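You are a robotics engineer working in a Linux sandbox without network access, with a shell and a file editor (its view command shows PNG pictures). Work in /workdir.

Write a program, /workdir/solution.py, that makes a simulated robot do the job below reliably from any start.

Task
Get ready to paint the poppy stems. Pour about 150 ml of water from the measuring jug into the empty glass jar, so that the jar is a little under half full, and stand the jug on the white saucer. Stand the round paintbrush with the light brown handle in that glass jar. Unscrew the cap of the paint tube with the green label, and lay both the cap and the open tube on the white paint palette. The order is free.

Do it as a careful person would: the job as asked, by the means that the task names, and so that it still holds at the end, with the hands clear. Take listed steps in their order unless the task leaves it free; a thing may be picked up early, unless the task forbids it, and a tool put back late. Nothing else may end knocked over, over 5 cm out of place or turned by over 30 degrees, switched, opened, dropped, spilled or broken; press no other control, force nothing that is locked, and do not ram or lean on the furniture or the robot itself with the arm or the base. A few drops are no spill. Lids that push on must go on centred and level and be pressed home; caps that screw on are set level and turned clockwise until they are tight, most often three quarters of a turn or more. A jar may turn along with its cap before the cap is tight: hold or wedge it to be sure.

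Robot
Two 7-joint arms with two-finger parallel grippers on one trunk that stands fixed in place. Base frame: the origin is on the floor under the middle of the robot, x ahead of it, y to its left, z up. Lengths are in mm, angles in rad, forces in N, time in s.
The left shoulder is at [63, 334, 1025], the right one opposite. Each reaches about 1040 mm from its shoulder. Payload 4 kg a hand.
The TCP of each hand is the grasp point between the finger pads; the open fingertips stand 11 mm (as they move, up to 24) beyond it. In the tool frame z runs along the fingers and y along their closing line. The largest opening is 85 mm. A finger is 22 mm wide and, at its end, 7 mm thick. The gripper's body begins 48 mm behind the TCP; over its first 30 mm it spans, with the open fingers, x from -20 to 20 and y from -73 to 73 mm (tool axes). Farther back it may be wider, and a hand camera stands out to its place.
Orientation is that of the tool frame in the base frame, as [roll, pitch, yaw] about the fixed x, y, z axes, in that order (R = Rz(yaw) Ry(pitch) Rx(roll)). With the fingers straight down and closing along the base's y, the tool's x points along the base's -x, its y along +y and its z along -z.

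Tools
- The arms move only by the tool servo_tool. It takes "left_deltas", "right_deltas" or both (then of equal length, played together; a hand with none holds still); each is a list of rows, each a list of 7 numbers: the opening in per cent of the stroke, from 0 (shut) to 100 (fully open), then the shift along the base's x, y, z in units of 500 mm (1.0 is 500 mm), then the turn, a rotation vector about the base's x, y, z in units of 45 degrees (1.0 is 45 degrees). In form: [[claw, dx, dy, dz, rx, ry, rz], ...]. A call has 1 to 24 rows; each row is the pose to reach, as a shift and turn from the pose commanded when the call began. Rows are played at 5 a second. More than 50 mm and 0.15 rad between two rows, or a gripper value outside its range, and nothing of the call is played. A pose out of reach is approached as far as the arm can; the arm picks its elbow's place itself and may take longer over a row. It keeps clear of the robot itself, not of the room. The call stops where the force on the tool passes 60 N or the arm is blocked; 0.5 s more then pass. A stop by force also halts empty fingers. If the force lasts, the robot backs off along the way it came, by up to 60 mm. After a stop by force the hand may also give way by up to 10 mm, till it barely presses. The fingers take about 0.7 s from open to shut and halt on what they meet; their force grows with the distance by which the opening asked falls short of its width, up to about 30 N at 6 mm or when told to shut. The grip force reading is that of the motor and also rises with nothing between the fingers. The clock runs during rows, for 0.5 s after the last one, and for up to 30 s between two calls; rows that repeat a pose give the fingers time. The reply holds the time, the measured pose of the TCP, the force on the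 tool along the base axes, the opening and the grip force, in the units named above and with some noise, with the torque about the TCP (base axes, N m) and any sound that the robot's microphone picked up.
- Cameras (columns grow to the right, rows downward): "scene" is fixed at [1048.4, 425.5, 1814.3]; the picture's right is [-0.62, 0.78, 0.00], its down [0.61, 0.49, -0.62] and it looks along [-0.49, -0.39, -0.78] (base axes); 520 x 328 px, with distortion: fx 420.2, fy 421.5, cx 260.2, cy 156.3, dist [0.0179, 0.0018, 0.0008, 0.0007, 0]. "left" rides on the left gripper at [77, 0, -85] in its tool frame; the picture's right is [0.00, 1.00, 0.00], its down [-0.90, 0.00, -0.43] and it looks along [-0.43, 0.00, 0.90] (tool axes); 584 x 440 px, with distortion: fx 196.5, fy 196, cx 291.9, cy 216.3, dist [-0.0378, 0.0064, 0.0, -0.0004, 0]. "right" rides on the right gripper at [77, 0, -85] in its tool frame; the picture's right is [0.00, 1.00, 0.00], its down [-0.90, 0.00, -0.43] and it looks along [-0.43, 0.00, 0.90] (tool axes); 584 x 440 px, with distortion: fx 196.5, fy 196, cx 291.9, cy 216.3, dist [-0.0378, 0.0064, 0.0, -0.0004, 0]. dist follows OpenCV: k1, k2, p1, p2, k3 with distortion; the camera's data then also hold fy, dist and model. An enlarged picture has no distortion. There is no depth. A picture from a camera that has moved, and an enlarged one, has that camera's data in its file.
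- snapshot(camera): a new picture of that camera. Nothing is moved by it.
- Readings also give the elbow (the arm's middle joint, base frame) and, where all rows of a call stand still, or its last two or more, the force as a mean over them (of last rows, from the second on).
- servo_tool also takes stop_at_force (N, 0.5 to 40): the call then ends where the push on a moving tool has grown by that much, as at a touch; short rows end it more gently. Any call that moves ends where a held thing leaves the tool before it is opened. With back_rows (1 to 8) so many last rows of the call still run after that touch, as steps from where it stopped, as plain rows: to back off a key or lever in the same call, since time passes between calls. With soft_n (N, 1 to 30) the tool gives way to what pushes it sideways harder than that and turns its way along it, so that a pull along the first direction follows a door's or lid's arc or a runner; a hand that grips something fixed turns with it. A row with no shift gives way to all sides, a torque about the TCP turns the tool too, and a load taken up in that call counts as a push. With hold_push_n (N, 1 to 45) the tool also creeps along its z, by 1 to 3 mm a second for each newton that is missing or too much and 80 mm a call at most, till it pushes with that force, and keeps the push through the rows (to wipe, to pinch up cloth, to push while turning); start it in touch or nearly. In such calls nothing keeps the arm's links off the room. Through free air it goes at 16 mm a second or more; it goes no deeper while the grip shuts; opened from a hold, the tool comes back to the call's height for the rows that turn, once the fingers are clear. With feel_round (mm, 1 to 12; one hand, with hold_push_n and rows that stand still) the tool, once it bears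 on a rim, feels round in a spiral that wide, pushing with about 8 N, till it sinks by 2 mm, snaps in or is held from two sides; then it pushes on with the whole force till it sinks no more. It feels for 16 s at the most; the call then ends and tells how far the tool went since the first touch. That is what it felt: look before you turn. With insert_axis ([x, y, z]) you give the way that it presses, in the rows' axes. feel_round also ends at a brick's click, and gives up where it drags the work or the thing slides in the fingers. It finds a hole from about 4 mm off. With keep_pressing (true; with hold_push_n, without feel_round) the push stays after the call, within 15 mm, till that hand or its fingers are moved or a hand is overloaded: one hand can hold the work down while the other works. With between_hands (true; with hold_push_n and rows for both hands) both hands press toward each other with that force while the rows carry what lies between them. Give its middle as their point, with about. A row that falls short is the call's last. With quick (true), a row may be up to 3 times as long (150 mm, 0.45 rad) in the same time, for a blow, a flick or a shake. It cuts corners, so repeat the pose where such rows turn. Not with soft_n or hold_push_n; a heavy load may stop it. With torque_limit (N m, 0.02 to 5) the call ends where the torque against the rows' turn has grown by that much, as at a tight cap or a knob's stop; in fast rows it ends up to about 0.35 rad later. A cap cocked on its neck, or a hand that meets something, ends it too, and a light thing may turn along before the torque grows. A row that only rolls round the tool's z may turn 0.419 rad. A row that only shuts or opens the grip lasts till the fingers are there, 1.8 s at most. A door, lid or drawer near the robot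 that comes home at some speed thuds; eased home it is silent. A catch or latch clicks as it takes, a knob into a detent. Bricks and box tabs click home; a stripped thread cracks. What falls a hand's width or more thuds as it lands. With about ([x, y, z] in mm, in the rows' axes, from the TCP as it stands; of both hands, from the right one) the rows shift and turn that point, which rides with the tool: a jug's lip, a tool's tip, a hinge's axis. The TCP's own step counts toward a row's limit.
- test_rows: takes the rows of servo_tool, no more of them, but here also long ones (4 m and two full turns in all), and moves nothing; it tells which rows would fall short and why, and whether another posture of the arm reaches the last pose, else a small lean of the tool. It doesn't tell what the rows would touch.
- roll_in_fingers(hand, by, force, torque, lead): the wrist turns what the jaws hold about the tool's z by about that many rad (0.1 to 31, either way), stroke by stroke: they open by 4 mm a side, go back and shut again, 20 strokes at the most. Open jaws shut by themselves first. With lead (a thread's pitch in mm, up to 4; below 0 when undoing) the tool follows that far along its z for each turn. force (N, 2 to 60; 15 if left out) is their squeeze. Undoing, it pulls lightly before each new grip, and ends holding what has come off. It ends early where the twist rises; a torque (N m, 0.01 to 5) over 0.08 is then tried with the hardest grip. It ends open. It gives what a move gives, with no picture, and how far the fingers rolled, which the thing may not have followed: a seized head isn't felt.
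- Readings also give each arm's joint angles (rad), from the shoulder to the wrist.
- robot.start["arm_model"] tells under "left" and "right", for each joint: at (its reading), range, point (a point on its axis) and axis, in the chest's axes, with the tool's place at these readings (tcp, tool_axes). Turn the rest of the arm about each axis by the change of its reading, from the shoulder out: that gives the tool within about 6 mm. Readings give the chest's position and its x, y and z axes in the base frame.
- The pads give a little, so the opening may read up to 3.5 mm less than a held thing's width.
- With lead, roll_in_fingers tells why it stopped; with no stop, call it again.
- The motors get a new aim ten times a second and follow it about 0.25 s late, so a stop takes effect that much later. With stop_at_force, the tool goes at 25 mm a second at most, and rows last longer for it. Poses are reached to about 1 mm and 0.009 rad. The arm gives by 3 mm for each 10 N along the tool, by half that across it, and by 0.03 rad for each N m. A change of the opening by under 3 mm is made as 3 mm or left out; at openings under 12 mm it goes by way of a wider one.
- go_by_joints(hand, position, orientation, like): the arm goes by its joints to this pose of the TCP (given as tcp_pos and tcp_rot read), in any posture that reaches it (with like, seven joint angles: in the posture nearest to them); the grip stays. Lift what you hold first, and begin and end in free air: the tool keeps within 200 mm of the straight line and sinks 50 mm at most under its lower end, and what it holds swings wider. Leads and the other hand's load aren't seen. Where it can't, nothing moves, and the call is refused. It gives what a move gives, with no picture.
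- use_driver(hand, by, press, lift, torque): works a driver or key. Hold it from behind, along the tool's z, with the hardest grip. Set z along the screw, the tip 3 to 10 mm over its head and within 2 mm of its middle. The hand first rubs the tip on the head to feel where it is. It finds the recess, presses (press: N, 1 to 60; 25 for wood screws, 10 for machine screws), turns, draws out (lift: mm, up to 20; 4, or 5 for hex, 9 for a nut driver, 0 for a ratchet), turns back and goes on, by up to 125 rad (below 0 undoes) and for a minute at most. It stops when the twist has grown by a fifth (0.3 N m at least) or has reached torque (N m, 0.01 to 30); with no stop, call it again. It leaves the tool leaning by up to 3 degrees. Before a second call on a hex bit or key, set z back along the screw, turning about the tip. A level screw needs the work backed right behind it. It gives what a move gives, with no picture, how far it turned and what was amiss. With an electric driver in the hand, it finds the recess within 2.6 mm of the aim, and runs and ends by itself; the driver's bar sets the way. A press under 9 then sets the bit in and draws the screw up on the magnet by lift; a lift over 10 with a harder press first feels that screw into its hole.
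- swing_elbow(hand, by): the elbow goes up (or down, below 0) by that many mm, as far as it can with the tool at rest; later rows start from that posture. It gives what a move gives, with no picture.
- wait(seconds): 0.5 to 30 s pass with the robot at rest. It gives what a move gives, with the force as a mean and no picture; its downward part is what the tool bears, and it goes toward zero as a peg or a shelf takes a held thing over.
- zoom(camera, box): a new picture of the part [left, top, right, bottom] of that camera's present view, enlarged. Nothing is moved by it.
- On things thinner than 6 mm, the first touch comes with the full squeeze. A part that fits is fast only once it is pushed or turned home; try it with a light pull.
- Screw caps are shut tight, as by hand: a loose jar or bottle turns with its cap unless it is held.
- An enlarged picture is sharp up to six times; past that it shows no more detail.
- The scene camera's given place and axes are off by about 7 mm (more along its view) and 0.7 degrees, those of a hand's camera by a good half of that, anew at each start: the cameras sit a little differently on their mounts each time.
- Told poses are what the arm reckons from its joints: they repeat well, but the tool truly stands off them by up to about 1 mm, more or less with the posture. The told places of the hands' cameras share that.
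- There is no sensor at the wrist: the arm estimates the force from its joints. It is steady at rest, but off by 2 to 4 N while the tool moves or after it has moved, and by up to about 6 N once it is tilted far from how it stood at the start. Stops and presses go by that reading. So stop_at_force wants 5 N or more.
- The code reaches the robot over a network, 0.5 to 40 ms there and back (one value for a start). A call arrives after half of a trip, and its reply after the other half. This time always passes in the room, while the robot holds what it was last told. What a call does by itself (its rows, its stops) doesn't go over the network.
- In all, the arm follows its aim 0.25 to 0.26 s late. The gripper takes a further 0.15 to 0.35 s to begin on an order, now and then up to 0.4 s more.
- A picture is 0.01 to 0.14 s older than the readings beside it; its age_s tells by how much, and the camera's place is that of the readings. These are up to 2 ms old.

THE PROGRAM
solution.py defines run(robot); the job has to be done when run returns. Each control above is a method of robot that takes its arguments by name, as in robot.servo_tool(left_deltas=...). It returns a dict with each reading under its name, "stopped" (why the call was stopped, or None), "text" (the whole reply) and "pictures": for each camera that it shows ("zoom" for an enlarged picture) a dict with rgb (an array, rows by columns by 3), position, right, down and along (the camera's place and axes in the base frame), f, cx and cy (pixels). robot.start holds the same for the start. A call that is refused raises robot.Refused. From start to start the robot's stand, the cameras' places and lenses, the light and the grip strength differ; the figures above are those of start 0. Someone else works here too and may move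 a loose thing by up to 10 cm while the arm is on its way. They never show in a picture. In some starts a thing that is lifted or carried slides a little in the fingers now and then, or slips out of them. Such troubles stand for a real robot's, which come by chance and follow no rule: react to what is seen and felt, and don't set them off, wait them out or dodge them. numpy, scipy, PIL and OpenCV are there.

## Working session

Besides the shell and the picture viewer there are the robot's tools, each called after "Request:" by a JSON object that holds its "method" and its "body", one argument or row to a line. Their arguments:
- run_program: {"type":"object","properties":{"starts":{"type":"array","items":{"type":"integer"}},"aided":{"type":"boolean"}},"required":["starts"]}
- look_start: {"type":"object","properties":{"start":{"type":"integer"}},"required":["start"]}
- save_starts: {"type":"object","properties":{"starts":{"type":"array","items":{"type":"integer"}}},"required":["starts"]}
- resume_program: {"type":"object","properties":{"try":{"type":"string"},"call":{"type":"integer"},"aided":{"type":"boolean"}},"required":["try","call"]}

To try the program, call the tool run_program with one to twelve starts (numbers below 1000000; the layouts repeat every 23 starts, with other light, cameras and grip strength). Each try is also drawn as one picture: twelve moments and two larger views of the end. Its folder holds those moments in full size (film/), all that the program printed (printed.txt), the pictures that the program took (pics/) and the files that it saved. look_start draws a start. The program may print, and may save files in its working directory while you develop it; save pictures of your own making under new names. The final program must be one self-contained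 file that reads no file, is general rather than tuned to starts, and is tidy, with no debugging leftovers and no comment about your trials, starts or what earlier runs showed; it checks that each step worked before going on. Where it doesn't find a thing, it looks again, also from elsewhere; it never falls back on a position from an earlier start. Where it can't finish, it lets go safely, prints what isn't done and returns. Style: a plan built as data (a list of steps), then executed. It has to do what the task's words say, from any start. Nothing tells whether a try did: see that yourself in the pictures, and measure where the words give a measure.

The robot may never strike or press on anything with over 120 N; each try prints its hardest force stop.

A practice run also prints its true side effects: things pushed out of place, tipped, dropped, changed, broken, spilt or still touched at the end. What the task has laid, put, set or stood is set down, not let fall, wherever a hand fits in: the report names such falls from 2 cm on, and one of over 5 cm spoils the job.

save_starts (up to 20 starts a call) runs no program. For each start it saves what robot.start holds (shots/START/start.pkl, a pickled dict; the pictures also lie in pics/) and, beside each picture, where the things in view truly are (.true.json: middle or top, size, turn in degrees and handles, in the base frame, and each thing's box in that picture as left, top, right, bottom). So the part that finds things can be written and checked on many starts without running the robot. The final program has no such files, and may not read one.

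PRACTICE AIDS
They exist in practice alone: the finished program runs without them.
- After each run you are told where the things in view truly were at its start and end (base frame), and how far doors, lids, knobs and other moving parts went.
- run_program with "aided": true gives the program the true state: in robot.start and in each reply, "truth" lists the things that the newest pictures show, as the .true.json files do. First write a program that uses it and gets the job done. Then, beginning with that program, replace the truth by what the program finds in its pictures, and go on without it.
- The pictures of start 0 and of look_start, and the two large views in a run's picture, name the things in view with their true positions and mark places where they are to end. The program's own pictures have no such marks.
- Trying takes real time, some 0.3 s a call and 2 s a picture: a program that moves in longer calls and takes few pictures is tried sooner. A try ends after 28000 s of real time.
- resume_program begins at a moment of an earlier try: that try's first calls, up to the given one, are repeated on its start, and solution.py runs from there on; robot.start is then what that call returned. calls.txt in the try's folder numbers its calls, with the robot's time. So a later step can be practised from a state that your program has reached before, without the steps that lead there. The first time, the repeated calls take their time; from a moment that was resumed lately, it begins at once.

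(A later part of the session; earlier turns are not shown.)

```bash
cd /workdir && cat src/c_shapes.py
```

```text
# ---------------------------------------------------------------- what the things look like

# The colour step (lighter, redder, yellower) from the outside of an edge to its inside.
ANY = (0, 0, 0)
DARK = (-1.0, 0, 0)
WHITE = (0.15, 0, 0)
WATER = (-0.15, -0.08, -0.06)
GREEN = (-0.6, -0.42, 0.42)
BROWN = (-0.33, 0.25, 0.35)


def agreement(across, along, expected):
    """How well the colour steps across and along edges agree with the expected ones: -1 to 1."""
    weights = np.array([1, 2, 2], np.float32)
    across, along, expected = (np.asarray(c, np.float32) * weights for c in (across, along, expected))
    dot = lambda a, b: np.einsum("...k,...k", a, b)
    size, clutter, wanted = (np.sqrt(dot(c, c)) for c in (across, along, expected))
    right = dot(across, expected) / np.maximum(wanted, 1e-6)
    wrong = np.sqrt(abs(size ** 2 - right ** 2))
    coloured = (right - 0.5 * wrong) / (size + 0.25 * wanted + 1e-6)
    plain = (size - clutter) / (size + clutter + 0.04)
    return np.nan_to_num(np.where(wanted > 0, coloured, plain))


def edge(start, end, count, expected=ANY, depth=9):
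    """Samples of an edge that has its inside on the left, seen from above, and is so deep."""
    along = unit(np.subtract(end, start))
    return [(p, unit(np.cross(along, Z)), along, expected, depth) for p in np.linspace(start, end, count)]


def ridge(start, end, count):
    """Samples of a thin bright line."""
    return edge(start, end, count, WHITE, 0) + edge(end, start, count, WHITE, 0)


def circle(radius, z, count, expected=ANY, depth=9, outward=1, within=np.eye(4)):
    axes = within[:3, :3]
    return [(carry(within, radius * h + z * Z), axes @ h * outward, axes @ np.cross(Z, h), expected, depth)
            for h in heading(np.linspace(0, 360, count, endpoint=False))]


def mirrored(samples):
    flip = np.array([1, -1, 1])
    return samples + [(p * flip, outward * flip, along * flip, *rest) for p, outward, along, *rest in samples]


class Shape:
    """A thing's edges, in a frame that has z up from its support and x along its length."""

    def __init__(self, samples, marks=(), step=2, turn_step=360, least=0.4, lift=0, distance=310):
        self.points, self.outward, self.along, self.expected, self.depth = map(np.array, zip(*samples, *marks))
        self.marks = slice(-len(marks), None)   # the edges that tell it from things like it
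        self.step, self.turn_step = step, turn_step
        self.least = least                      # the score from which it counts as seen
        self.lift = lift                        # how high above the table it may lie
        self.distance = distance                # from how high above the table it is seen best

    def agreements(self, view, poses, reach=0.0):
        distance = np.linalg.norm(carry(poses[0], self.points[0]) - place(view.camera))
        reach = max(reach, 1.8 * distance / view.focal)
        inside = self.points - self.outward * np.minimum(self.depth, reach)[:, None]
        outside = self.points + self.outward * reach
        sideways = self.along * reach
        a, b, c, d = (view.sample(carry(poses, points))
                      for points in (inside, outside, self.points + sideways, self.points - sideways))
        return agreement(a - b, c - d, self.expected)

    def score(self, view, at):
        """How surely the view shows the shape at this pose; what is out of view counts as 0."""
        agreements = self.agreements(view, at[None])[0]
        return float(min(agreements.mean(), agreements[self.marks].mean()))

    def spread(self, shift, lift=0):
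        """Room for a fit of the shape lying level: this far sideways, and a turn to match."""
        return shift, shift, lift, 0, 0, self.turn_step % 360 * shift / 4


JAR_HEIGHT, JAR_MOUTH, JAR_RADIUS = 105, 32, 38
JUG_HEIGHT, JUG_RADIUS, JUG_SPOUT = 145, 59.7, 71
SAUCER_FLOOR, PALETTE_FLOOR = 9, 10
TUBE_AXIS, TUBE_CAP, BRUSH_HALF = 8, 37.5, 82


def jug_inside(height):
    return 47.6 + 0.0615 * height


def jug_rim():
    radius = lambda a: JUG_RADIUS + np.interp(a, [0, 6, 12, 20, 30, 42], [11.3, 10.5, 8.3, 5, 2, 0])
    at = lambda a: radius(a) * heading(a) + JUG_HEIGHT * Z
    return mirrored([edge(at(a), at(a + 0.5), 1)[0] for a in np.r_[np.linspace(4, 40, 9), np.linspace(52, 160, 10)]])


def jug_shape(level):
    handle = mirrored(edge((-63, 10.4, 140), (-90, 10.4, 138), 10))
    return Shape(jug_rim() + handle + circle(jug_inside(level), level, 24, WATER),
                 step=2.5, turn_step=10, least=0.3, distance=380)


def jug_from_handle(level):
    """The jug as the hand over its handle sees it: only the far side of the water shows."""
    shore = circle(jug_inside(level), level, 72, WATER, within=turn(-40 * Z))[:34]
    return Shape(jug_rim() + shore, least=0.35)


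def jar_from(camera):
    """The jar's rim as a dark line, seen at a slant from this point."""
    return Shape([(point, side * unit(np.cross(along, point - camera)), along, DARK, 0)
                  for point, _, along, *_ in circle(33.5, JAR_HEIGHT - 1.5, 32) for side in (-4.5, 4.5)], least=0.6)


JAR = Shape(circle(35, JAR_HEIGHT, 24, DARK, 1.5) + circle(32, JAR_HEIGHT, 24, DARK, 1.5, -1), distance=360)
SAUCER = Shape(circle(74.5, 20, 60, WHITE) + circle(30.5, 9, 16), step=2.5)
TUBE = Shape(
    mirrored(edge((27, 8.6, 8), (-36, 12.2, 5), 8) + edge((41, 6.2, 9), (34, 6.2, 9), 3)
             + edge((43, 1.5, 10), (43, 4, 10), 2) + edge((-38, 9, 5), (-38, 3, 5), 2)),
    mirrored(edge((-16, 1, 10), (-16, 9, 8), 4, GREEN, 1.5) + edge((-19, 9, 8), (-19, 1, 10), 4, GREEN, 1.5)),
    turn_step=10, lift=18)
BRUSH = Shape(
    mirrored(edge((36, 3.3, 3.5), (-27, 3.1, 3.5), 10, BROWN, 3) + edge((-32, 2.9, 3.5), (-64, 2.1, 3.5), 4, ANY, 2)
             + edge((75, 2, 3.5), (66, 3.1, 3.5), 4, DARK, 2)),
    mirrored(edge((-69, 2, 3.5), (-80, 1.6, 3.5), 3, BROWN, 1.7) + edge((-29, 1, 5), (-29, 0.3, 5), 2, BROWN)
             + edge((-67, 0.2, 5), (-67, 0.6, 5), 2, BROWN)),
    turn_step=3, lift=18)
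TUBE_END = Shape(circle(6.1, 43, 32, within=frame(9 * Z, X, Y)))
CAP = Shape(circle(6.1, 10, 32), step=1, least=0.4)
PALETTE = Shape(
    mirrored(edge((105, 162, 21), (-100, 162, 21), 8) + edge((-116, 145, 21), (-116, 10, 21), 6)
             + ridge((109, 10, 21), (109, 150, 21), 4) + ridge((100, 119, 21), (-68, 119, 21), 5)
             + ridge((-73, 112, 21), (-73, 12, 21), 4) + ridge((100, 0, 21), (-100, 0, 21), 4)
             + sum((ridge((-105, y, 21), (-82, y, 21), 2) for y in (34, 68, 102)), [])),
    step=3, turn_step=2, least=0.25, distance=410)


def search(view, shape, table, keep=4):
    """Rough poses at which the view may show the shape standing on the table."""
    ray = view.rays(np.array(view.image.shape[1::-1])[None] / 2)[0]
    height = view.camera[2, 3] - table
    centre = place(view.camera) + ray * height / max(-ray[2], 0.5)
    margin = int(np.linalg.norm(shape.points[:, :2], axis=1).max() / shape.step) + 2
    half = min(420, 0.65 * height * view.image.shape[1] / view.focal)
    points = grid(np.r_[centre[:2], table + shape.lift / 2], half + margin * shape.step, shape.step)
    layers, responses = {}, {}

    def response(z, expected, depth, direction):
        key = z, expected, depth, direction
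        if z not in layers:
            layers[z] = view.sample(points + z * Z)
        if key not in responses:
            shifts = heading(direction + np.array([0, 180, 90, 270])) * [[0.8 if depth else 0], [1], [1], [1]]
            a, b, c, d = (cv2.warpAffine(layers[z], np.c_[np.eye(2), shift[:2]], points.shape[:2])
                          for shift in shifts)
            responses[key] = agreement(a - b, c - d, expected)
        return responses[key]

    size = len(points) - 2 * margin
    best, best_angle = np.full((size, size), -np.inf, np.float32), np.zeros((size, size))
    for angle in range(0, 360, shape.turn_step):
        total = np.zeros_like(best)
        for point, outward, expected, depth in zip(carry(turn(angle * Z), shape.points),
                                                   shape.outward, shape.expected, shape.depth):
            x, y = margin + np.round(point[:2] / shape.step).astype(int)
            direction = round((azimuth(outward) + angle) / 30) % 12 * 30
            total += response(round(point[2] / 7) * 7, tuple(expected), depth > 0, direction)[y:y + size, x:x + size]
        best_angle[total > best] = angle
        best = np.maximum(best, total)
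    found = []
    for _ in range(keep):
        y, x = np.unravel_index(best.argmax(), best.shape)
        found.append(pose(points[y + margin, x + margin]) @ turn(best_angle[y, x] * Z))
        cv2.circle(best, (int(x), int(y)), int(20 / shape.step), -1e9, -1)
    return found


def maximise(objective, spread, rounds=16, tries=300):
    """Cross-entropy search about zero; the objective is told how coarsely to look, in mm."""
    random = np.random.default_rng(0)
    mean, cover = np.zeros(len(spread)), np.diag(np.square(spread, dtype=float))
    for k in range(rounds):
        changes = random.multivariate_normal(mean, cover, tries, method="eigh")
        elite = changes[np.argsort(-objective(changes, 3 * 0.75 ** k))[:tries // 10]]
        mean, cover = elite.mean(0), 0.4 * cover + 0.6 * np.cov(elite.T)
    return mean


def fit(sightings, guess, spread, **effort):
    """The pose near the guess at which each (view, shape) of the sightings agrees best."""
    def objective(changes, reach):
        poses = guess @ nudge(changes)
        return sum(shape.agreements(view, poses, reach).mean(1) for view, shape in sightings)
    return guess @ nudge(maximise(objective, spread, **effort))


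def seen(shape, view, guess, share=1.0):
    """The pose near the guess at which the view shows the shape, or None."""
    found = fit([(view, shape)], guess, shape.spread(4, shape.lift / 4))
    return found if shape.score(view, found) >= shape.least * share else None


def locate(views, shape, table):
    """Candidates for where the shape stands, the likeliest first."""
    scored = []
    for view in views:
        for guess in search(view, shape, table):
            guess = fit([(view, shape)], guess, shape.spread(3), rounds=7, tries=100)
            if shape.score(view, guess) > shape.least / 2:
                guess = fit([(other, shape) for other in views], guess, shape.spread(3, shape.lift / 3), tries=120)
                scores = sorted(shape.score(other, guess) for other in views)
                scored.append((np.mean(scores[-3:]), guess))
    return sorted(scored, key=lambda pair: -pair[0])


# ---------------------------------------------------------------- water

JAR_INSIDE, JAR_FLOOR = 35, 3


def jar_volume(level):
    return max(0.0, np.pi * JAR_INSIDE ** 2 * (level - JAR_FLOOR) / 1000)


def jug_volume(level):
    heights = np.linspace(2.5, level, 50)
    return float(np.mean(np.pi * jug_inside(heights) ** 2) * (level - 2.5) / 1000)


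def retained(tilt):
    """How much water the jug holds at this tilt."""
    heights = np.linspace(2.5, JUG_HEIGHT, 200)
    radii = jug_inside(heights)
    shore = np.clip((63 - (JUG_HEIGHT - heights) / np.tan(np.radians(tilt))) / radii, -1, 1)
    areas = radii ** 2 * (np.arccos(shore) - shore * np.sqrt(1 - shore ** 2))
    return float(areas.mean() * (JUG_HEIGHT - 2.5) / 1000)


def tilt_to_retain(volume):
    return brentq(lambda tilt: retained(tilt) - np.clip(volume, 10, 1000), 10, 89)


def level_in_jug(volume):
    return brentq(lambda level: jug_volume(level) - max(volume, 0), 0, JUG_HEIGHT)


def jug_level(view, jug):
    """The water's level in the jug, seen from above; the jug widens toward its rim."""
    disc = Shape(circle(50, 0, 72, WATER))
    tried = jug @ pose([(x, y, z) for z in np.arange(-5, 120, 1.5) for x in (-2, 0, 2) for y in (-2, 0, 2)])
    found = fit([(view, disc)], tried[disc.agreements(view, tried, 0.8).mean(1).argmax()], disc.spread(0.5, 1.5))
    if disc.score(view, found) < disc.least:
        raise Failed("no water is seen in the jug")
    camera, seeming = view.camera[2, 3] - jug[2, 3], found[2, 3] - jug[2, 3]
    return brentq(lambda h: jug_inside(h) / (camera - h) - 50 / (camera - seeming), -50, 160)


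def jar_level(view, jar):
    """The water's level in the jar, seen at a slant, or None. Only the near shore is not bent by the glass."""
    facing = azimuth(place(view.camera) - place(jar))
    shore = Shape(circle(JAR_INSIDE, 0, 120, WATER, within=turn((facing - 48) * Z))[:33])
    levels = np.arange(JAR_FLOOR, 90, 0.5)
    scores = shore.agreements(view, pose(place(jar) + levels[:, None] * Z), 1.2).mean(1)
    scores = np.convolve(scores, np.ones(5) / 5, "same")
    return levels[scores.argmax()] if scores.max() > 0.22 else None
```

```bash
cd /workdir && cat src/d_calib.py src/e_robot.py
```

```text
# ---------------------------------------------------------------- camera calibration

def match_texture(views, centre, step=0.9, patch=13, reach=26):
    """The pixels (marks x views x 2, NaN where unseen) of marks on and near the table top."""
    points = grid(centre, 270, step)
    edge = patch + reach
    maps, valid = [], []
    for view in views:
        grey = view.sample(points)[..., 0]
        seen = np.isfinite(grey)
        grey = np.where(seen, grey, np.nanmedian(grey))
        maps.append(cv2.GaussianBlur(grey, (0, 0), 0.8) - cv2.GaussianBlur(grey, (0, 0), 6))
        valid.append(cv2.erode(seen.astype(np.uint8), np.ones((31, 31))))
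    shared = np.pad((np.sum(valid, 0) >= 3)[edge:-edge, edge:-edge], edge)
    marks = []
    for first, own in enumerate(maps):
        corners = cv2.goodFeaturesToTrack(own.clip(-0.15, 0.15), 120, 0.01, 16,
                                          mask=valid[first] * shared, blockSize=11)
        for x, y in [] if corners is None else corners[:, 0].astype(int):
            template = own[y - patch:y + patch + 1, x - patch:x + patch + 1]
            mark = np.full((len(views), 2), np.nan)
            for k, other in enumerate(maps):
                window = other[y - edge:y + edge + 1, x - edge:x + edge + 1]
                shift = peak(cv2.matchTemplate(window, template, cv2.TM_CCOEFF_NORMED))
                if shift is not None and valid[k][y + int(shift[1]), x + int(shift[0])]:
                    mark[k] = views[k].project(points[y, x] + np.r_[shift * step, 0])
            if np.isfinite(mark[:, 0]).sum() >= 3:
                marks.append(mark)
    return np.array(marks).reshape(-1, len(views), 2)


def peak(match):
    """How far a clear, sharp peak lies from the middle of a correlation map, or None."""
    j, i = np.unravel_index(match.argmax(), match.shape)
    if match[j, i] < 0.8 or min(i, j) == 0 or max(i, j) == len(match) - 1:
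        return None
    c = match[j - 1:j + 2, i - 1:i + 2]
    slope = np.array([c[1, 2] - c[1, 0], c[2, 1] - c[0, 1]]) / 2
    twist = (c[0, 0] + c[2, 2] - c[0, 2] - c[2, 0]) / 4
    bend = np.array([[c[1, 0] + c[1, 2] - 2 * c[1, 1], twist],
                     [twist, c[0, 1] + c[2, 1] - 2 * c[1, 1]]])
    if np.linalg.eigvalsh(bend)[1] > -0.01:
        return None
    return np.array([i, j]) - len(match) // 2 - np.linalg.solve(bend, slope)


def triangulate(views, marks):
    """Where the marks are, and by how much their rays miss them."""
    seen = np.isfinite(marks[..., 0])
    rays = np.stack([v.rays(np.nan_to_num(marks[:, k])) for k, v in enumerate(views)], 1)
    origins = np.array([place(v.camera) for v in views])
    across = (np.eye(3) - rays[..., None] * rays[..., None, :]) * seen[..., None, None]
    points = np.linalg.solve(across.sum(1), np.einsum("nkij,kj->ni", across, origins)[..., None])[..., 0]
    misses = np.einsum("nkij,nkj->nki", across, points[:, None] - origins)
    return points, misses.reshape(len(marks), -1)


def calibrate(views, centre):
    """How the camera that took these views truly sits on its hand, and the table's height."""
    marks = match_texture(views, centre)
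    if len(marks) < 30:
        raise Failed("too little of the table is in view")

    def misses(error):
        for view in views:
            view.correct(error)
        return triangulate(views, marks)[1]

    error = np.zeros(6)
    for scale in (4, 2, 1, 0.5, 0.4, 0.4):
        weights = 1 / np.hypot(1, np.linalg.norm(misses(error), axis=1, keepdims=True) / scale) ** 2
        error = least_squares(lambda e: np.r_[(misses(e) * weights).ravel(), e * np.repeat([0.02, 0.1], 3)],
                              error, max_nfev=3).x
    good = np.linalg.norm(misses(error), axis=1) < 1.2
    if good.sum() < 20:
        raise Failed("the views of the table don't agree")
    heights = np.sort(triangulate(views, marks)[0][good, 2])
    crowd = (abs(heights[:, None] - heights) < 1.5).sum(1)
    lowest = heights[crowd >= crowd.max() / 3][0]
    return error, float(np.median(heights[abs(heights - lowest - 1) < 2.5]))


# ---------------------------------------------------------------- the robot

STROKE = 85          # the largest opening
FINGERTIPS = 23      # beyond the TCP, with the fingers nearly shut
ROW_TIME = 0.2


class Arm:
    """The kinematics of one arm."""

    def __init__(self, start, side):
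        model = start["arm_model"][side]
        chest = pose(start["chest position"], np.transpose(start["chest axes"]))
        self.zero, self.limits = np.array(model["at"]), np.array(model["range"])
        self.points = carry(chest, model["point"])
        self.axes = np.array([unit(chest[:3, :3] @ axis) for axis in model["axis"]])
        self.tool = chest @ frame(model["tcp"], model["tool_axes"][2], np.array(model["tool_axes"][0]))
        self.shoulder = self.points[1]

    def forward(self, joints):
        """The tool's pose, and a point and the direction of each joint's axis."""
        total, points, axes = np.eye(4), [], []
        for point, axis, angle in zip(self.points, self.axes, joints - self.zero):
            points.append(carry(total, point))
            axes.append(total[:3, :3] @ axis)
            spin = cv2.Rodrigues(axis * angle)[0]
            total = total @ pose(point - spin @ point, spin)
        return total @ self.tool, np.array(points), np.array(axes)

    def solve(self, target, like):
        joints = like
        for _ in range(40):
            tool, points, axes = self.forward(joints)
            shift, spin = difference(tool, target)
            error = np.r_[shift / 300, np.radians(spin)]
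            jacobian = np.vstack([np.cross(axes, place(tool) - points).T / 300, axes.T])
            back = jacobian.T @ inverse(jacobian @ jacobian.T + 1e-4 * np.eye(6))
            change = back @ error + 0.3 * (np.eye(7) - back @ jacobian) @ (like - joints)
            joints = np.clip(joints + change / max(1, abs(change).max() / 0.4), *self.limits.T)
        return joints if np.linalg.norm(error) < 0.005 else None

    def postures(self, target, now):
        """Joint angles that reach the target, the most comfortable first, with their costs."""
        wrist = place(target) - 310 * target[:3, 2] - self.shoulder
        found = []
        for roll, spin in ((0, 0), (0, 2.4), (1.3, 0), (1.3, 2.4), (1.3, -2.4),
                           (0, -2.4), (-1.3, 0), (-1.3, -2.4), (-1.3, 2.4)):
            joints = self.solve(target, np.array([-np.radians(azimuth(wrist)), 0.6, 0, 1.2, roll, 1.3, spin]))
            if joints is not None:
                room = np.minimum(joints - self.limits[:, 0], self.limits[:, 1] - joints)
                elbow_out = abs(self.forward(joints)[1][3, 1]) - abs(self.shoulder[1])
                cost = (8 * np.sum(np.maximum(0, 0.5 - room) ** 2) + 0.05 * np.sum((joints - now) ** 2)
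                        + 0.5 * joints[2] ** 2 + 0.1 * joints[4] ** 2 + 0.1 * max(0, elbow_out - 95))
                found.append((cost, joints))
        return sorted(found, key=lambda pair: pair[0])


class Link:
    """The robot and its newest readings."""

    def __init__(self, robot):
        self.robot, self.readings = robot, robot.start

    def call(self, name, **arguments):
        try:
            reply = getattr(self.robot, name)(**arguments)
        except self.robot.Refused as refusal:
            raise Failed(f"{name} was refused: {refusal}") from refusal
        if "left_tcp_pos" in reply:
            self.readings = reply
        return reply


class Hand:
    """One arm with its gripper and its camera."""

    def __init__(self, link, side):
        self.link, self.side = link, side
        self.arm = Arm(link.robot.start, side)
        self.mount_error = np.zeros(6)
        self.lens = View(link.robot.start["pictures"][side], self.pose, self.mount_error)
        self.opening = STROKE
        self.load = None      # the thing that it holds
        self.hold = None      # the pose of that in the tool's frame
        self.width = None     # and the gap that it left between the fingers

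    def reading(self, name):
        return self.link.readings[f"{self.side}_{name}"]

    @property
    def pose(self):
        return pose(self.reading("tcp_pos"), Rotation.from_euler("xyz", self.reading("tcp_rot")).as_matrix())

    @property
    def camera(self):
        return self.pose @ self.lens.mount

    @property
    def gap(self):
        return self.reading("finger_gap")

    @property
    def squeeze(self):
        return self.reading("finger_force")

    def postures(self, target):
        return self.arm.postures(target, np.array(self.reading("joint angles")))

    def servo(self, poses, touch=None):
        """Play one row for each pose. Tells whether the move ended in a touch."""
        poses = list(poses)
        options = {"stop_at_force": touch} if touch else {}
        origin = self.pose
        while poses:
            part, poses = poses[:24], poses[24:]
            changes = (difference(origin, target) for target in part)
            rows = [np.r_[100 * self.opening / STROKE, shift / 500, spin / 45].tolist() for shift, spin in changes]
            stopped = self.link.call("servo_tool", **{f"{self.side}_deltas": rows}, **options)["stopped"]
            if stopped and touch and "as much as was asked" in stopped:
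                return True
            if stopped:
                raise Failed(stopped.split(";")[0])
            origin = part[-1]
        return False

    def move(self, target, speed=150, spin_speed=30, touch=None):
        """Go straight to the target. Tells whether the move ended in a touch."""
        origin = self.pose
        shift, spin = difference(origin, target)
        rows = int(max(np.linalg.norm(shift) / speed, np.linalg.norm(spin) / spin_speed) / ROW_TIME) + 1
        shares = np.r_[np.arange(1, rows + 1) / rows, 1]
        return self.servo([pose(place(origin) + s * shift) @ turn(s * spin) @ pose(axes=origin[:3, :3])
                           for s in shares], touch)

    def shift(self, by, **options):
        return self.move(pose(by) @ self.pose, **options)

    def swing(self, target):
        """Go to the target by the joints; both ends have to lie in free air."""
        trouble = Failed(f"the {self.side} arm can't reach {place(target).round()}")
        angles = Rotation.from_matrix(target[:3, :3]).as_euler("xyz")
        for _, joints in self.postures(target)[:3]:
            try:
                reply = self.link.call("go_by_joints", hand=self.side, position=place(target).tolist(),
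                                       orientation=angles.tolist(), like=joints.tolist())
            except Failed as refusal:
                trouble = refusal
                continue
            if reply["stopped"]:
                raise Failed(reply["stopped"].split(";")[0])
            return
        raise trouble

    def grip(self, opening):
        self.opening = float(np.clip(opening, 0, STROKE))
        self.servo([self.pose] * 4)

    def take(self, thing, hold):
        self.load, self.hold, self.width = thing, hold, self.gap

    def holds(self):
        return self.load is not None and abs(self.gap - self.width) < 2 and self.squeeze > 2

    def check_load(self):
        if not self.holds():
            raise Failed(f"the {self.load.name} did not stay in the fingers")

    def release(self, opening):
        self.load.at, self.load = self.pose @ self.hold, None
        self.grip(opening)

    def look(self, point=None, span=None):
        """A picture of what lies clear of the fingers, or of a span about a point."""
        size = np.array(self.lens.image.shape[1::-1])
        if point is None:
            corner, extent = size * [0.2, 0], size * [0.6, 0.57]
        else:
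            local = carry(inverse(self.camera), point)
            depth = max(local[2], 30)
            extent = size * np.clip(span * self.lens.focal / depth / size[0], 1 / 6, 1)
            corner = np.clip(self.lens.centre + self.lens.focal * local[:2] / depth - extent / 2, 0, size - extent)
        box = np.floor(np.r_[corner, corner + extent]).tolist()
        return View(self.link.call("zoom", camera=self.side, box=box)["pictures"]["zoom"], self.pose, self.mount_error)

    def picture(self, shape, at):
        """A picture of the place where the shape is thought to be."""
        middle = shape.points[:, 2].max() / 2 * Z
        return self.look(carry(at, middle), 3 * np.linalg.norm(shape.points - middle, axis=1).max() + 50)

    def facing(self, point, distance, camera_side, lean=0, toward=0):
        """The tool's pose that puts the camera at this distance from the point, along the fingers."""
        tool = hand_down((0, 0, 0), camera_side, lean, toward)
        return pose(point - carry(tool, place(self.lens.mount) + distance * Z)) @ tool
```

```bash
cd /workdir && cat src/f_studio.py src/g_steps.py
```

```text
# ---------------------------------------------------------------- finding and carrying

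DESK_HEIGHT = 750     # only to aim the first pictures; the table's height is then measured
HEADROOM = 215        # the height over the table at which a hand clears everything
# The survey of each hand: (ahead, sideways) of its shoulder, camera side, lean, lean toward.
SURVEYS = {
    "right": [(640, 0, 0, 0, 0), (560, 80, 90, 25, -90), (460, 60, 165, 0, 0),
              (560, 130, -90, 20, -20), (580, 270, 0, 0, 0)],
    "left": [(560, 0, 0, 0, 0), (500, -80, -90, 25, 90), (410, -60, 165, 0, 0), (500, -130, 90, 25, 0)],
}


@dataclass(eq=False)
class Thing:
    name: str
    shape: Shape                  # what it looks like now
    at: np.ndarray = None         # where it was last seen or let go


class Studio:
    """The two hands, the things of the task, and how much water is where."""

    def __init__(self, robot):
        self.link = Link(robot)
        self.left, self.right = Hand(self.link, "left"), Hand(self.link, "right")
        self.table, self.surveys = DESK_HEIGHT, 0
        self.jug, self.jar = Thing("measuring jug", jug_shape(46)), Thing("glass jar", JAR)
        self.saucer, self.palette = Thing("saucer", SAUCER), Thing("palette", PALETTE)
        self.tube, self.cap = Thing("paint tube", TUBE), Thing("cap", CAP)
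        self.brush = Thing("paintbrush", BRUSH)
        self.in_jug, self.in_jar = None, 0.0

    def travel(self, hand, target, hanging=0):
        """Rise, swing over everything and come down to the target."""
        raised = lambda p: pose(max(0, self.table + HEADROOM + hanging - p[2, 3]) * Z) @ p
        shift, spin = difference(hand.pose, target)
        if np.linalg.norm(shift) < 1.5 and np.linalg.norm(spin) < 1:
            return
        if hand.pose[2, 3] < raised(hand.pose)[2, 3] - 5:
            hand.move(raised(hand.pose))
        hand.swing(raised(target))
        if target[2, 3] < hand.pose[2, 3] - 2:
            hand.move(target, speed=120)

    def rest(self, hand):
        outward = np.sign(hand.arm.shoulder[1])
        self.travel(hand, hand_down(hand.arm.shoulder + (380, 30 + 70 * outward, 75), 60 + 60 * outward))

    def survey(self, hand):
        """Views of this hand's half of the table from several sides, and the middle of that."""
        self.rest(self.left if hand is self.right else self.right)
        offset = 20 * (self.surveys > 1) * heading(135 * self.surveys)
        self.surveys += 1
        views, aims = [], []
        for ahead, sideways, *attitude in SURVEYS[hand.side]:
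            aims.append(np.r_[hand.arm.shoulder[:2] + (ahead, sideways), self.table] + offset)
            self.travel(hand, hand.facing(aims[-1], 425, *attitude))
            views.append(hand.look())
        return views, np.mean(aims, 0)

    def above(self, hand, point, distance=300):
        """Bring the camera over the point, leaning only as far as the arm's reach demands."""
        outward = azimuth(point - hand.arm.shoulder)
        for lean in (0, 15, 30, 45):
            target = hand.facing(point, distance, outward, lean, outward)
            if any(cost < 2 for cost, _ in hand.postures(target)):
                break
        self.travel(hand, target)

    def guesses(self, thing, hand):
        """Where to look for a thing: where it was, then round there, then all over the table."""
        def likely(views):
            found = locate(views, thing.shape, self.table)
            return [guess for score, guess in found[:2] if score > thing.shape.least / 2]

        if thing.at is not None:
            yield thing.at
            self.above(hand, place(thing.at), 420)
            yield from likely([hand.look(place(thing.at), 520)])
        yield from likely(self.survey(hand)[0])

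    def find(self, thing, hand):
        """Look at the thing from close above, note where it is and return that view."""
        for guess in self.guesses(thing, hand):
            self.above(hand, place(guess), thing.shape.distance)
            view = hand.picture(thing.shape, guess)
            found = seen(thing.shape, view, guess)
            if found is not None:
                thing.at = found
                return view
        raise Failed(f"the {thing.name} was not found")

    def still_there(self, thing, hand, looks=None, share=0.7):
        """Whether the hand, from where it is, sees the thing where it was."""
        found = seen(looks or thing.shape, hand.picture(thing.shape, thing.at), thing.at, share)
        return found is not None and apart(place(found), place(thing.at)) < 5

    def reach_for(self, thing, hand, grasp, opening, standoff, looks=None):
        """Bring the open fingers over the thing, make sure that it is still there, and return the grasp."""
        hand.grip(opening)
        target = thing.at @ grasp
        self.travel(hand, pose(standoff * Z) @ target)
        if not self.still_there(thing, hand, looks):
            raise Failed(f"the {thing.name} is no longer where it was")
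        hand.move(pose(35 * Z) @ target, speed=80)
        return target

    def lift(self, hand, thing, height):
        """Take the gripped thing up, and make sure that it came along."""
        hand.take(thing, inverse(hand.pose) @ thing.at)
        hand.shift(height * Z, speed=45)
        hand.check_load()

    def set_down(self, hand, target, opening, leeway=10):
        """Lower the load till it or the fingertips bear on the support, let go and rise."""
        hand.move(pose((leeway + 4) * Z) @ target, speed=60)
        hand.check_load()
        if not hand.move(pose(-leeway * Z) @ target, speed=12, touch=7):
            raise Failed(f"no support was felt under the {hand.load.name}")
        hand.shift(0.7 * Z)
        hand.release(opening)
        hand.shift(75 * Z, speed=80)


# ---------------------------------------------------------------- the steps: looking round

def look_round(studio):
    views = {}
    for hand in (studio.left, studio.right):
        views[hand], middle = studio.survey(hand)
        hand.mount_error, table = calibrate(views[hand], middle)
    studio.table = table
    for thing in (studio.jug, studio.jar, studio.saucer, studio.tube, studio.brush, studio.palette):
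        hand = studio.left if thing is studio.palette else studio.right
        for score, guess in locate(views[hand], thing.shape, table)[:1]:
            if score > thing.shape.least / 2:
                thing.at = guess


# ---------------------------------------------------------------- the steps: water

WANTED = 150
POUR_TOWARD = 100
CARRY_HEIGHT = 36
# One finger goes inside the jug's wall, the other outside its handle.
JUG_GRASP, JUG_GAP = hand_down((-77.5, 0, 123), -90), 49


def take_jug(studio):
    hand, jug = studio.right, studio.jug
    studio.rest(studio.left)
    studio.find(studio.saucer, hand)
    studio.find(studio.jar, hand)
    view = studio.find(jug, hand)
    level = jug_level(view, jug.at)
    studio.in_jug, jug.shape = jug_volume(level), jug_shape(level)
    jug.at = fit([(view, jug.shape)], jug.at, jug.shape.spread(1.5))
    grasp = studio.reach_for(jug, hand, JUG_GRASP, 66, 100, jug_from_handle(level))
    if hand.move(grasp, speed=25, touch=10):
        raise Failed("a finger met the jug's rim")
    hand.grip(0)
    if abs(hand.gap - JUG_GAP) > 3:
        raise Failed(f"the fingers closed to {hand.gap} mm, not on the jug's wall and handle")
    studio.lift(hand, jug, CARRY_HEIGHT)


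def carry_jug(studio, goal):
    """Move the upright jug to the goal pose; it goes over the jar only if it can't pass it."""
    hand = studio.right
    start = hand.pose @ hand.hold
    shift, spin = difference(start, goal)
    shares = np.linspace(0, 1, int(max(np.linalg.norm(shift) / 14, np.linalg.norm(spin) / 4)) + 3)
    way = [pose(place(start) + s * shift) @ turn(s * spin) @ pose(axes=start[:3, :3])
           for s in shares ** 2 * (3 - 2 * shares)]
    room = min(apart(carry(jug, point), place(studio.jar.at)) - radius
               for jug in way for point, radius in ((0 * X, 54), (-90 * X, 15)))
    rise = (JAR_HEIGHT + 15 - CARRY_HEIGHT) * Z * (room < JAR_RADIUS + 5)
    if rise.any():
        hand.shift(rise, speed=60)
    hand.servo([pose(rise) @ jug @ inverse(hand.hold) for jug in way])
    hand.move(goal @ inverse(hand.hold), speed=60)
    hand.check_load()


def pouring(studio, tilt):
    """The jug's pose at this tilt: its lip comes over the jar's mouth and sinks as it tilts."""
    ahead = np.interp(tilt, [0, 30, 48], [-52, -30, -8])
    over = np.interp(tilt, [0, 30, 48, 60], [JUG_HEIGHT + CARRY_HEIGHT - JAR_HEIGHT, 47, 26, 18])
    return (pose(place(studio.jar.at)) @ turn(POUR_TOWARD * Z) @ pose((ahead, 0, JAR_HEIGHT + over))
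            @ turn(tilt * Y) @ pose((-JUG_SPOUT, 0, -JUG_HEIGHT)))


def tilt_jug(studio, end, speed):
    hand = studio.right
    start = np.degrees(np.arccos(min(1, (hand.pose @ hand.hold)[2, 2])))
    tilts = np.linspace(start, end, int(abs(end - start) / speed / ROW_TIME) + 2)[1:]
    hand.servo([pouring(studio, tilt) @ inverse(hand.hold) for tilt in tilts])


def watch_jar(studio):
    """Put the left camera where it sees the water in the jar; tell whether the jar is still there."""
    hand, jar = studio.left, studio.jar
    studio.travel(hand, hand.facing(place(jar.at) + 50 * Z, 260, POUR_TOWARD - 135, 52, POUR_TOWARD - 135))
    return studio.still_there(jar, hand, jar_from(carry(inverse(jar.at), place(hand.camera))))


def bring_jug_to_jar(studio):
    for _ in range(4):
        if watch_jar(studio):
            carry_jug(studio, pouring(studio, 0))
            if watch_jar(studio):
                return
        studio.find(studio.jar, studio.left)
    raise Failed("the jar is not seen in front of the jug")


def pour(studio):
    """Pour in small portions, and read the level in the jar after each."""
    jar, total = studio.jar, studio.in_jug + studio.in_jar
    kept = studio.in_jug              # what the jug should hold after the next portion
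    try:
        tilt_jug(studio, tilt_to_retain(kept + 150), 10)
        for _ in range(10):
            view = studio.left.picture(JAR, jar.at)
            level = jar_level(view, jar.at)
            if level is None and total - kept > 70:
                raise Failed("no water is seen to arrive in the jar")
            studio.in_jar = jar_volume(level or 0)
            studio.in_jug = total - studio.in_jar
            if studio.in_jar > WANTED - 7:
                return
            if not watch_jar(studio):
                raise Failed("the jar is no longer under the jug's lip")
            kept -= min(0.85 * (WANTED - studio.in_jar) + 2, 50)
            tilt = tilt_to_retain(kept)
            tilt_jug(studio, tilt, 3)
            studio.link.call("wait", seconds=2.5)
            tilt_jug(studio, tilt - 4, 4)
            studio.link.call("wait", seconds=1.5)
        raise Failed(f"the jar holds only {studio.in_jar:.0f} ml")
    finally:
        tilt_jug(studio, 0, 10)
        studio.jug.shape = jug_shape(level_in_jug(studio.in_jug))


def stand_jug(studio):
    hand, saucer = studio.right, studio.saucer
    studio.rest(studio.left)
    for _ in range(3):
        standing = pose(place(saucer.at)) @ turn(-45 * Z)
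        carry_jug(studio, pose(CARRY_HEIGHT * Z) @ standing)
        if studio.still_there(saucer, hand, share=0.5):
            studio.set_down(hand, pose(SAUCER_FLOOR * Z) @ standing @ inverse(hand.hold), 66)
            return
        for _, guess in locate([hand.look(place(standing), 600)], SAUCER, studio.table)[:1]:
            saucer.at = guess
    raise Failed("the saucer is not seen under the jug")


def check_jug(studio):
    jug = studio.jug
    view = studio.find(jug, studio.right)
    print("jug", jug_volume(jug_level(view, jug.at)), studio.in_jug, studio.in_jar)
    if apart(place(jug.at), place(studio.saucer.at)) > 15:
        raise Failed("the jug does not stand in the middle of the saucer")


# ---------------------------------------------------------------- the steps: tube and cap

TUBE_LEAN = 20
TUBE_GRASP = hand_down((15, 0, TUBE_AXIS), 0, TUBE_LEAN, 0) @ pose(-19 * Z)
GENTLE = 3.5, 6.0     # the squeeze, in N, that holds the tube and presses no paint out
CAP_DEPTH = 18.5      # from the TCP to the middle of the held cap


def take_tube(studio):
    hand, tube = studio.right, studio.tube
    studio.find(tube, hand)
    tube.at[2, 3] = studio.table
    grasp = studio.reach_for(tube, hand, TUBE_GRASP, 32, 70)
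    if hand.move(grasp, speed=20, touch=7):
        raise Failed("a finger came down on something beside the tube")
    hand.grip(17)
    studio.lift(hand, tube, 40)


def unscrew_cap(studio):
    left, right = studio.left, studio.right
    at_cap = lambda tube, back: frame(carry(tube, (TUBE_CAP + CAP_DEPTH + back, 0, 9)), -tube[:3, 0], Z)
    studio.travel(right, hand_down((520, 0, studio.table + 190), 90, 35 + TUBE_LEAN, 90))
    right.check_load()
    tube = right.pose @ right.hold
    left.grip(30)
    studio.travel(left, at_cap(tube, 80))
    left.move(at_cap(tube, 30))
    cap = carry(tube, (TUBE_CAP, 0, 9))
    sightings = [(right.look(carry(tube, (5, 0, 9)), 130), TUBE), (left.look(cap, 70), TUBE_END)]
    tube = fit(sightings, tube, (3, 1.5, 2, 0, 4, 2))
    print([shape.score(view, tube) for view, shape in sightings], difference(right.pose @ right.hold, tube))
    if any(shape.score(view, tube) < 0.2 for view, shape in sightings):
        raise Failed("the cap is not seen at the end of the held tube")
    right.hold = inverse(right.pose) @ tube
    left.move(at_cap(tube, 20), speed=50)
    if left.move(at_cap(tube, 0), speed=20, touch=7):
        raise Failed("a finger met the tube on the way to the cap")
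    for _ in range(3):
        studio.link.call("roll_in_fingers", hand="left", by=-14, force=12, lead=-1.5)
        if left.gap < 14:
            break
    else:
        raise Failed("the cap does not come off")
    left.opening = 0
    left.take(studio.cap, frame((CAP_DEPTH + 5) * Z, -Z, X))
    left.shift(70 * tube[:3, 0], speed=50)
    right.look(carry(tube, (5, 0, 9)), 130)
    left.look(carry(left.pose, CAP_DEPTH * Z), 70)


def mixing_spot(studio, across, area=0):
    """A point on one of the palette's two mixing areas; 0 is the one farther from the robot."""
    spots = [carry(studio.palette.at, (across, y, PALETTE_FLOOR)) for y in (58, -58)]
    return sorted(spots, key=lambda spot: -spot[0])[area]


def lay_cap(studio):
    hand = studio.left
    studio.find(studio.palette, hand)
    target = hand_down(mixing_spot(studio, -35) + (CAP_DEPTH + 5) * Z, 0)
    studio.travel(hand, pose(40 * Z) @ target)
    hand.picture(PALETTE, studio.palette.at)
    studio.set_down(hand, target, 26)
    hand.picture(CAP, studio.cap.at)
    studio.find(studio.palette, hand)
    hand.picture(CAP, studio.cap.at)


def lay_tube(studio):
    hand = studio.right
    studio.rest(studio.left)
    spot = mixing_spot(studio, 58)
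    outward = azimuth(spot - hand.arm.shoulder)
    target = hand_down(spot + 10 * heading(outward) + 8.5 * Z, outward, 30, outward) @ pose(-19 * Z)
    studio.travel(hand, pose(50 * Z) @ target)
    hand.picture(PALETTE, studio.palette.at)
    studio.set_down(hand, target, 32)


def check_palette(studio):
    studio.rest(studio.right)
    studio.find(studio.palette, studio.left)
    studio.left.picture(CAP, studio.cap.at)
    studio.left.picture(TUBE, studio.tube.at)
    studio.rest(studio.left)


# ---------------------------------------------------------------- the steps: brush

BRUSH_GRASP = hand_down((-58, 0, 3.5 + 16), 180)
BRUSH_LEAN, BRUSH_TOWARD = 27, -60


def take_brush(studio):
    hand, brush = studio.right, studio.brush
    studio.find(studio.jar, hand)
    studio.find(brush, hand)
    grasp = studio.reach_for(brush, hand, BRUSH_GRASP, 24, 70)
    if hand.move(grasp, speed=20, touch=7):
        hand.shift(1.0 * Z)
    if hand.pose[2, 3] > grasp[2, 3] + 8:
        raise Failed("a finger came down on something beside the brush")
    hand.grip(0)
    if not 2 < hand.gap < 8:
        raise Failed(f"the fingers closed to {hand.gap} mm, not on the brush's handle")
    studio.lift(hand, brush, 40)
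    hand.look(place(hand.pose) + 16 * hand.pose[:3, 2], 120)


def stand_brush(studio):
    hand = studio.right
    way = heading(BRUSH_TOWARD)
    along = -np.cos(np.radians(BRUSH_LEAN)) * Z - np.sin(np.radians(BRUSH_LEAN)) * way

    def inserted(short):
        tip = place(studio.jar.at) - 28 * way + 6 * Z - short * along
        brush = pose(tip, np.column_stack([along, np.cross(Z, -way), np.cross(along, np.cross(Z, -way))]))
        return brush @ pose((-BRUSH_HALF, 0, -3.5)) @ inverse(hand.hold)

    studio.travel(hand, inserted(150), hanging=60)
    side = studio.left
    mid = place(studio.jar.at) + 150 * Z
    studio.travel(side, side.facing(mid, 330, BRUSH_TOWARD + 50, 70, BRUSH_TOWARD + 50))
    side.look(mid, 400)
    hand.look(place(hand.pose) + 16 * hand.pose[:3, 2], 120)
    hand.move(inserted(25), speed=70)
    hand.move(inserted(0), speed=20, touch=6)
    hand.release(26)
    hand.shift(-70 * hand.pose[:3, 2], speed=70)
    side.look(mid, 400)
    studio.rest(side)


def check_brush(studio):
    studio.find(studio.jar, studio.right)
    studio.rest(studio.right)


# ---------------------------------------------------------------- the plan

@dataclass(frozen=True)
class Step:
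    goal: str
    action: Callable
    back_to: Callable = None      # where to begin again if it fails; by default at itself


PLAN = [
    Step("look over the table", look_round),
    Step("take the measuring jug", take_jug),
    Step("bring it to the jar", bring_jug_to_jar, take_jug),
    Step("pour 150 ml into the jar", pour, take_jug),
    Step("stand the jug on the saucer", stand_jug, take_jug),
    Step("check the jug", check_jug, take_jug),
    Step("take the green tube", take_tube),
    Step("unscrew its cap", unscrew_cap, take_tube),
    Step("lay the cap on the palette", lay_cap),
    Step("lay the tube on the palette", lay_tube, take_tube),
    Step("check the palette", check_palette),
    Step("take the brush", take_brush),
    Step("stand the brush in the jar", stand_brush, take_brush),
    Step("check the brush", check_brush),
]


def run(robot):
    studio = Studio(robot)
    k, fails = 0, 0
    while k < len(PLAN):
        step = PLAN[k]
        try:
            step.action(studio)
            k += 1
        except Failed as trouble:
            print(f"{step.goal}: {trouble}")
            fails += 1
            if fails > 3 or not any(w in str(trouble) for w in ("left the tool", "no longer", "did not stay")):
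                return
            for hand in (studio.left, studio.right):
                hand.load = None
                hand.grip(max(hand.gap + 18, 32 if hand.gap < 25 else 66))
            k = [s.action for s in PLAN].index(step.back_to or step.action)
```

```bash
cd /workdir && cat dev/tail.py dev/gx3.py dev/mk.sh dev/lg.sh dev/lib.py; ls runs | tail -40; cat solution.py | tail -30
```

```text
# ---- dev hooks
import pickle, time
LOG = open('log.txt', 'w')
def log(*a):
    print(*[np.round(x, 2).tolist() if isinstance(x, (np.ndarray, float, np.floating)) else x for x in a], file=LOG, flush=True)
_print = print
def print(*a, **k):
    _print(*a, **k)
    if not k: log('PRINT', *a)
DEV = dict(step='', n=0, known={}, st=None, thing=None)
NAMES = {'measuring jug': ('jug', 180, 15.5), 'glass jar': ('jar', 0, 0), 'saucer': ('saucer', 0, 0), 'sap green paint tube': ('tube', 90, 0), 'round paintbrush': ('brush', -90, 0), 'paint palette': ('palette', 0, 0)}
THINGS = 'jug jar saucer tube cap brush palette'.split()
_call = Link.call
def call(self, name, **k):
    try: o = _call(self, name, **k)
    except Failed as e: log('REFUSED', name, str(e)[:150]); raise
    st = DEV['st']
    for t in o.get('truth') or []:
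        n = t['name']
        if n in NAMES:
            old = DEV['known'].get(n); held = [h for h in (st.left, st.right) if h.load is getattr(st, NAMES[n][0])]
            if held:
                p = held[0].pose; loc = carry(inverse(p), t['centre'])
                if np.linalg.norm(loc - DEV.get('in' + n, 999)) > 2.5: log('  inhand', self.readings['t'], n[-5:], loc.round(), 'z', t['centre'][2], t['yaw'], t['tilt'], 'gap', held[0].gap, held[0].squeeze); DEV['in' + n] = loc
            elif old and np.linalg.norm(np.subtract(t['centre'], old['centre'])) > 3: log('MOVED', self.readings['t'], n, old['centre'], old['yaw'], '->', t['centre'], t['yaw'], t['tilt'], 'tcp', place(st.left.pose).round(), place(st.right.pose).round())
            DEV['known'][n] = t
    if name == 'zoom': DEV['pic'] = dict(o['pictures']['zoom'], truth=o.get('truth'))
    if name == 'roll_in_fingers': log('  roll', o['text'][-90:].replace('\n', '|'), 'gaps', st.left.gap, st.right.gap, st.right.squeeze)
    elif o.get('stopped'): log('  stop', o['t'], o['stopped'][8:60], place(st.left.pose if 'left_deltas' in k else st.right.pose))
    for key in o:
        if 'sound' in key and o[key]: log('  SOUND', o.get('t'), o[key])
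    if name == 'go_by_joints': log('jump', k['hand'], o['t'], np.array(k['position']).round(), np.array(o[k['hand'] + '_joint angles']), np.array(o[k['hand'] + '_elbow']).round())
    return o
Link.call = call
_look = Hand.look
def look(self, *a, **k):
    v = _look(self, *a, **k); DEV['n'] += 1; st = DEV['st']
    v.name = f"{DEV['n']:03d}_{DEV['step']}_{self.side[0]}"
    pickle.dump(dict(DEV['pic'], tcp=self.pose, err=self.mount_error, table=st.table, at={n: getattr(st, n).at for n in THINGS}, hands={h.side: (h.pose, h.hold, h.gap) for h in (st.left, st.right)}, known=DEV['known']), open(v.name + '.pkl', 'wb'))
    return v
Hand.look = look
_grip = Hand.grip
def grip(self, w):
    _grip(self, w)
    if self.squeeze > 1: log('  grip', self.side, float(w), self.gap, self.squeeze)
Hand.grip = grip
for _n in ('find', 'still_there'):
    def _mk(f):
        def g(self, thing, *a, **k):
            DEV['thing'] = thing; return f(self, thing, *a, **k)
        return g
    setattr(Studio, _n, _mk(getattr(Studio, _n)))
_seen = seen
def seen(shape, view, guess, *a, **k):
    ok = _seen(shape, view, guess, *a, **k); found = ok if ok is not None else _seen(shape, view, guess, -9); e = ''
    for n, (s, dy, off) in NAMES.items():
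        if getattr(DEV['st'], s) is DEV['thing'] and n in DEV['known']:
            t = DEV['known'][n]; d = inverse(pose([*t['centre'][:2], 750]) @ turn([0, 0, t['yaw'] + dy]) @ pose([off, 0, 0])) @ found
            e = f"err {place(d).round(1)} {yaw(d) * (shape.turn_step < 360):.1f}"
    log('  see', view.name, DEV['thing'].name, ok is not None, shape.score(view, found), 'shift', round(apart(place(found), place(guess)), 1), e); return ok
_init = Studio.__init__
def init(self, robot):
    DEV['st'] = self; _init(self, robot)
Studio.__init__ = init
def wrap(f):
    def g(st):
        DEV['step'] = f.__name__; log(f.__name__, st.link.readings['t'], 'cpu', round(time.process_time()))
        try: return f(st)
        except Failed as e: log('FAILED', e); raise
    return g
_w = {s.action: wrap(s.action) for s in PLAN}
PLAN = [Step(s.goal, _w[s.action], _w.get(s.back_to)) for s in PLAN]
_jl = jar_level
def jar_level(view, *a):
    r = _jl(view, *a); log('  level', view.name, r, jar_volume(r or 0)); return r
def run(robot):
    out=open('log.txt','w')
    def g(w,n=1,dz=0):
        return robot.servo_tool(right_deltas=[[w/.85,0,0,dz/500,0,0,0]]*n)
    g(32,2,3.5)
    for (pre,ws,n) in PROTO:
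        r=f"{pre}>{ws}:"
        for k in range(n):
            t0=g(pre,2)['t']
            o=robot.servo_tool(right_deltas=[[w/.85,0,0,0,0,0,0] for w in ws],left_deltas=[[100,0,0,(10*((i+1)%2))/500,0,0,0] for i in range(len(ws))]); t1=o['t']; r+=f" | {t1-t0:.1f}s {o['right_finger_gap']}/{o['right_finger_force']:.1f}"
            o=g(ws[-1],4); r+=f" {o['right_finger_gap']}/{o['right_finger_force']:.1f}"
            if o['right_finger_gap']<18.8: print(r,file=out,flush=True); return
        print(r,file=out,flush=True)
cd /workdir; cat src/*.py > solution.py; [ "$1" = final ] || cat dev/tail.py >> solution.py; python3 -m py_compile solution.py; wc -l solution.py
d=${1:-$(ls -d /workdir/runs/*|tail -1)}; grep -v -E "${X:-^jump}" $d/log.txt | sed 's/\.0\b//g' | cut -c1-${W:-170}
import glob,pickle,sys,time,json
sys.path.insert(0,'/workdir/dev')
from mont import mont
for f in sorted(glob.glob('/workdir/src/*.py')): exec(compile(open(f).read(),f,'exec'))
np.set_printoptions(precision=2,suppress=True,linewidth=200)
def LV(f,err=np.zeros(6)):
    p=pickle.load(open(f,'rb')); t=p['tcp']; v=View(p,pose(*t) if isinstance(t,tuple) else t,np.array(err)); v.rgb=p['rgb']; v.truth={t['name']:t for t in (p.get('truth') or [])[::-1]}; v.pic=p; return v
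def stretch(im,lo=.5,hi=99.5):
    a,b=np.percentile(im[im.sum(-1)>0],[lo,hi]); return np.clip((im-a)/(b-a)*255,0,255).astype(np.uint8)
def rect(v,T,ur,vr,s,g=None):
    us=np.arange(ur[0],ur[1],1/s); vs=np.arange(vr[1],vr[0],-1/s)
    P=place(T)+us[None,:,None]*T[:3,0]+vs[:,None,None]*T[:3,1]
    im=stretch(cv2.remap(v.rgb[:,:,::-1],v.project(P).astype(np.float32),None,cv2.INTER_CUBIC))
    if g:
        ov=im.copy()
        for u in range(int(np.ceil(ur[0]/g))*g,int(ur[1]),g):
            x=int(round((u-ur[0])*s)); cv2.line(ov,(x,0),(x,9999),(255,255,0),1)
            for i in(im,ov): cv2.putText(i,str(u),(x+2,10),0,0.35,(0,0,255),1)
        for u in range(int(np.ceil(vr[0]/g))*g,int(vr[1]),g):
            y=int(round((vr[1]-u)*s)); cv2.line(ov,(0,y),(9999,y),(255,255,0),1)
            for i in(im,ov): cv2.putText(i,str(u),(2,y-2),0,0.35,(0,0,255),1)
        im=cv2.addWeighted(im,0.75,ov,0.25,0)
    return im
def draw(v,P,scale=1,col=(0,255,0),im=None):
    if im is None: im=cv2.resize(stretch(v.rgb[:,:,::-1]),None,fx=scale,fy=scale,interpolation=cv2.INTER_CUBIC)
    for u,w in v.project(np.reshape(P,(-1,3))):
        u,w=int(round((u+.5)*scale-.5)),int(round((w+.5)*scale-.5))
        if 0<=u<im.shape[1] and 0<=w<im.shape[0]: im[w:w+2,u:u+2]=col
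    return im
def LD(f):
    p=pickle.load(open(f,'rb')); v=View(p,p['tcp'],p['err']); v.rgb=p['rgb']; v.pic=p; v.at=p['at']; v.table=p['table']; v.truth=p['known']; v.name=f.split('/')[-1][:-4]; return v
def G(run,pat): return sorted(glob.glob(f'/workdir/runs/{run}/{pat}.pkl'))
006_start3
007_start1
007_start10
007_start2
007_start3
008_start1
009_start1
010_start1
011_start3
012_start1
013_start1
014_start3
014_start4
014_start5
014_start6
014_start7
014_start8
015_start9
016_start9
017_start11
018_start11
019_start11
020_start11
021_start1
021_start11
021_start12
021_start13
021_start3
021_start4
021_start5
021_start6
022_start11
023_start11
024_start11
025_start11
026_start11
027_start11
027_start12
028_start11
029_start11
PROTO=[(26,[18,19.2],6),(26,[18,18,19.4,19.4],6),(26,[18,17.3],6),(26,[18.5,17.4],6)]
def run(robot):
    out=open('log.txt','w')
    def g(w,n=1,dz=0):
        return robot.servo_tool(right_deltas=[[w/.85,0,0,dz/500,0,0,0]]*n)
    g(32,2,3.5)
    for (pre,ws,n) in PROTO:
        r=f"{pre}>{ws}:"
        for k in range(n):
            t0=g(pre,2)['t']
            o=robot.servo_tool(right_deltas=[[w/.85,0,0,0,0,0,0] for w in ws],left_deltas=[[100,0,0,(10*((i+1)%2))/500,0,0,0] for i in range(len(ws))]); t1=o['t']; r+=f" | {t1-t0:.1f}s {o['right_finger_gap']}/{o['right_finger_force']:.1f}"
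            o=g(ws[-1],4); r+=f" {o['right_finger_gap']}/{o['right_finger_force']:.1f}"
            if o['right_finger_gap']<18.8: print(r,file=out,flush=True); return
        print(r,file=out,flush=True)
```

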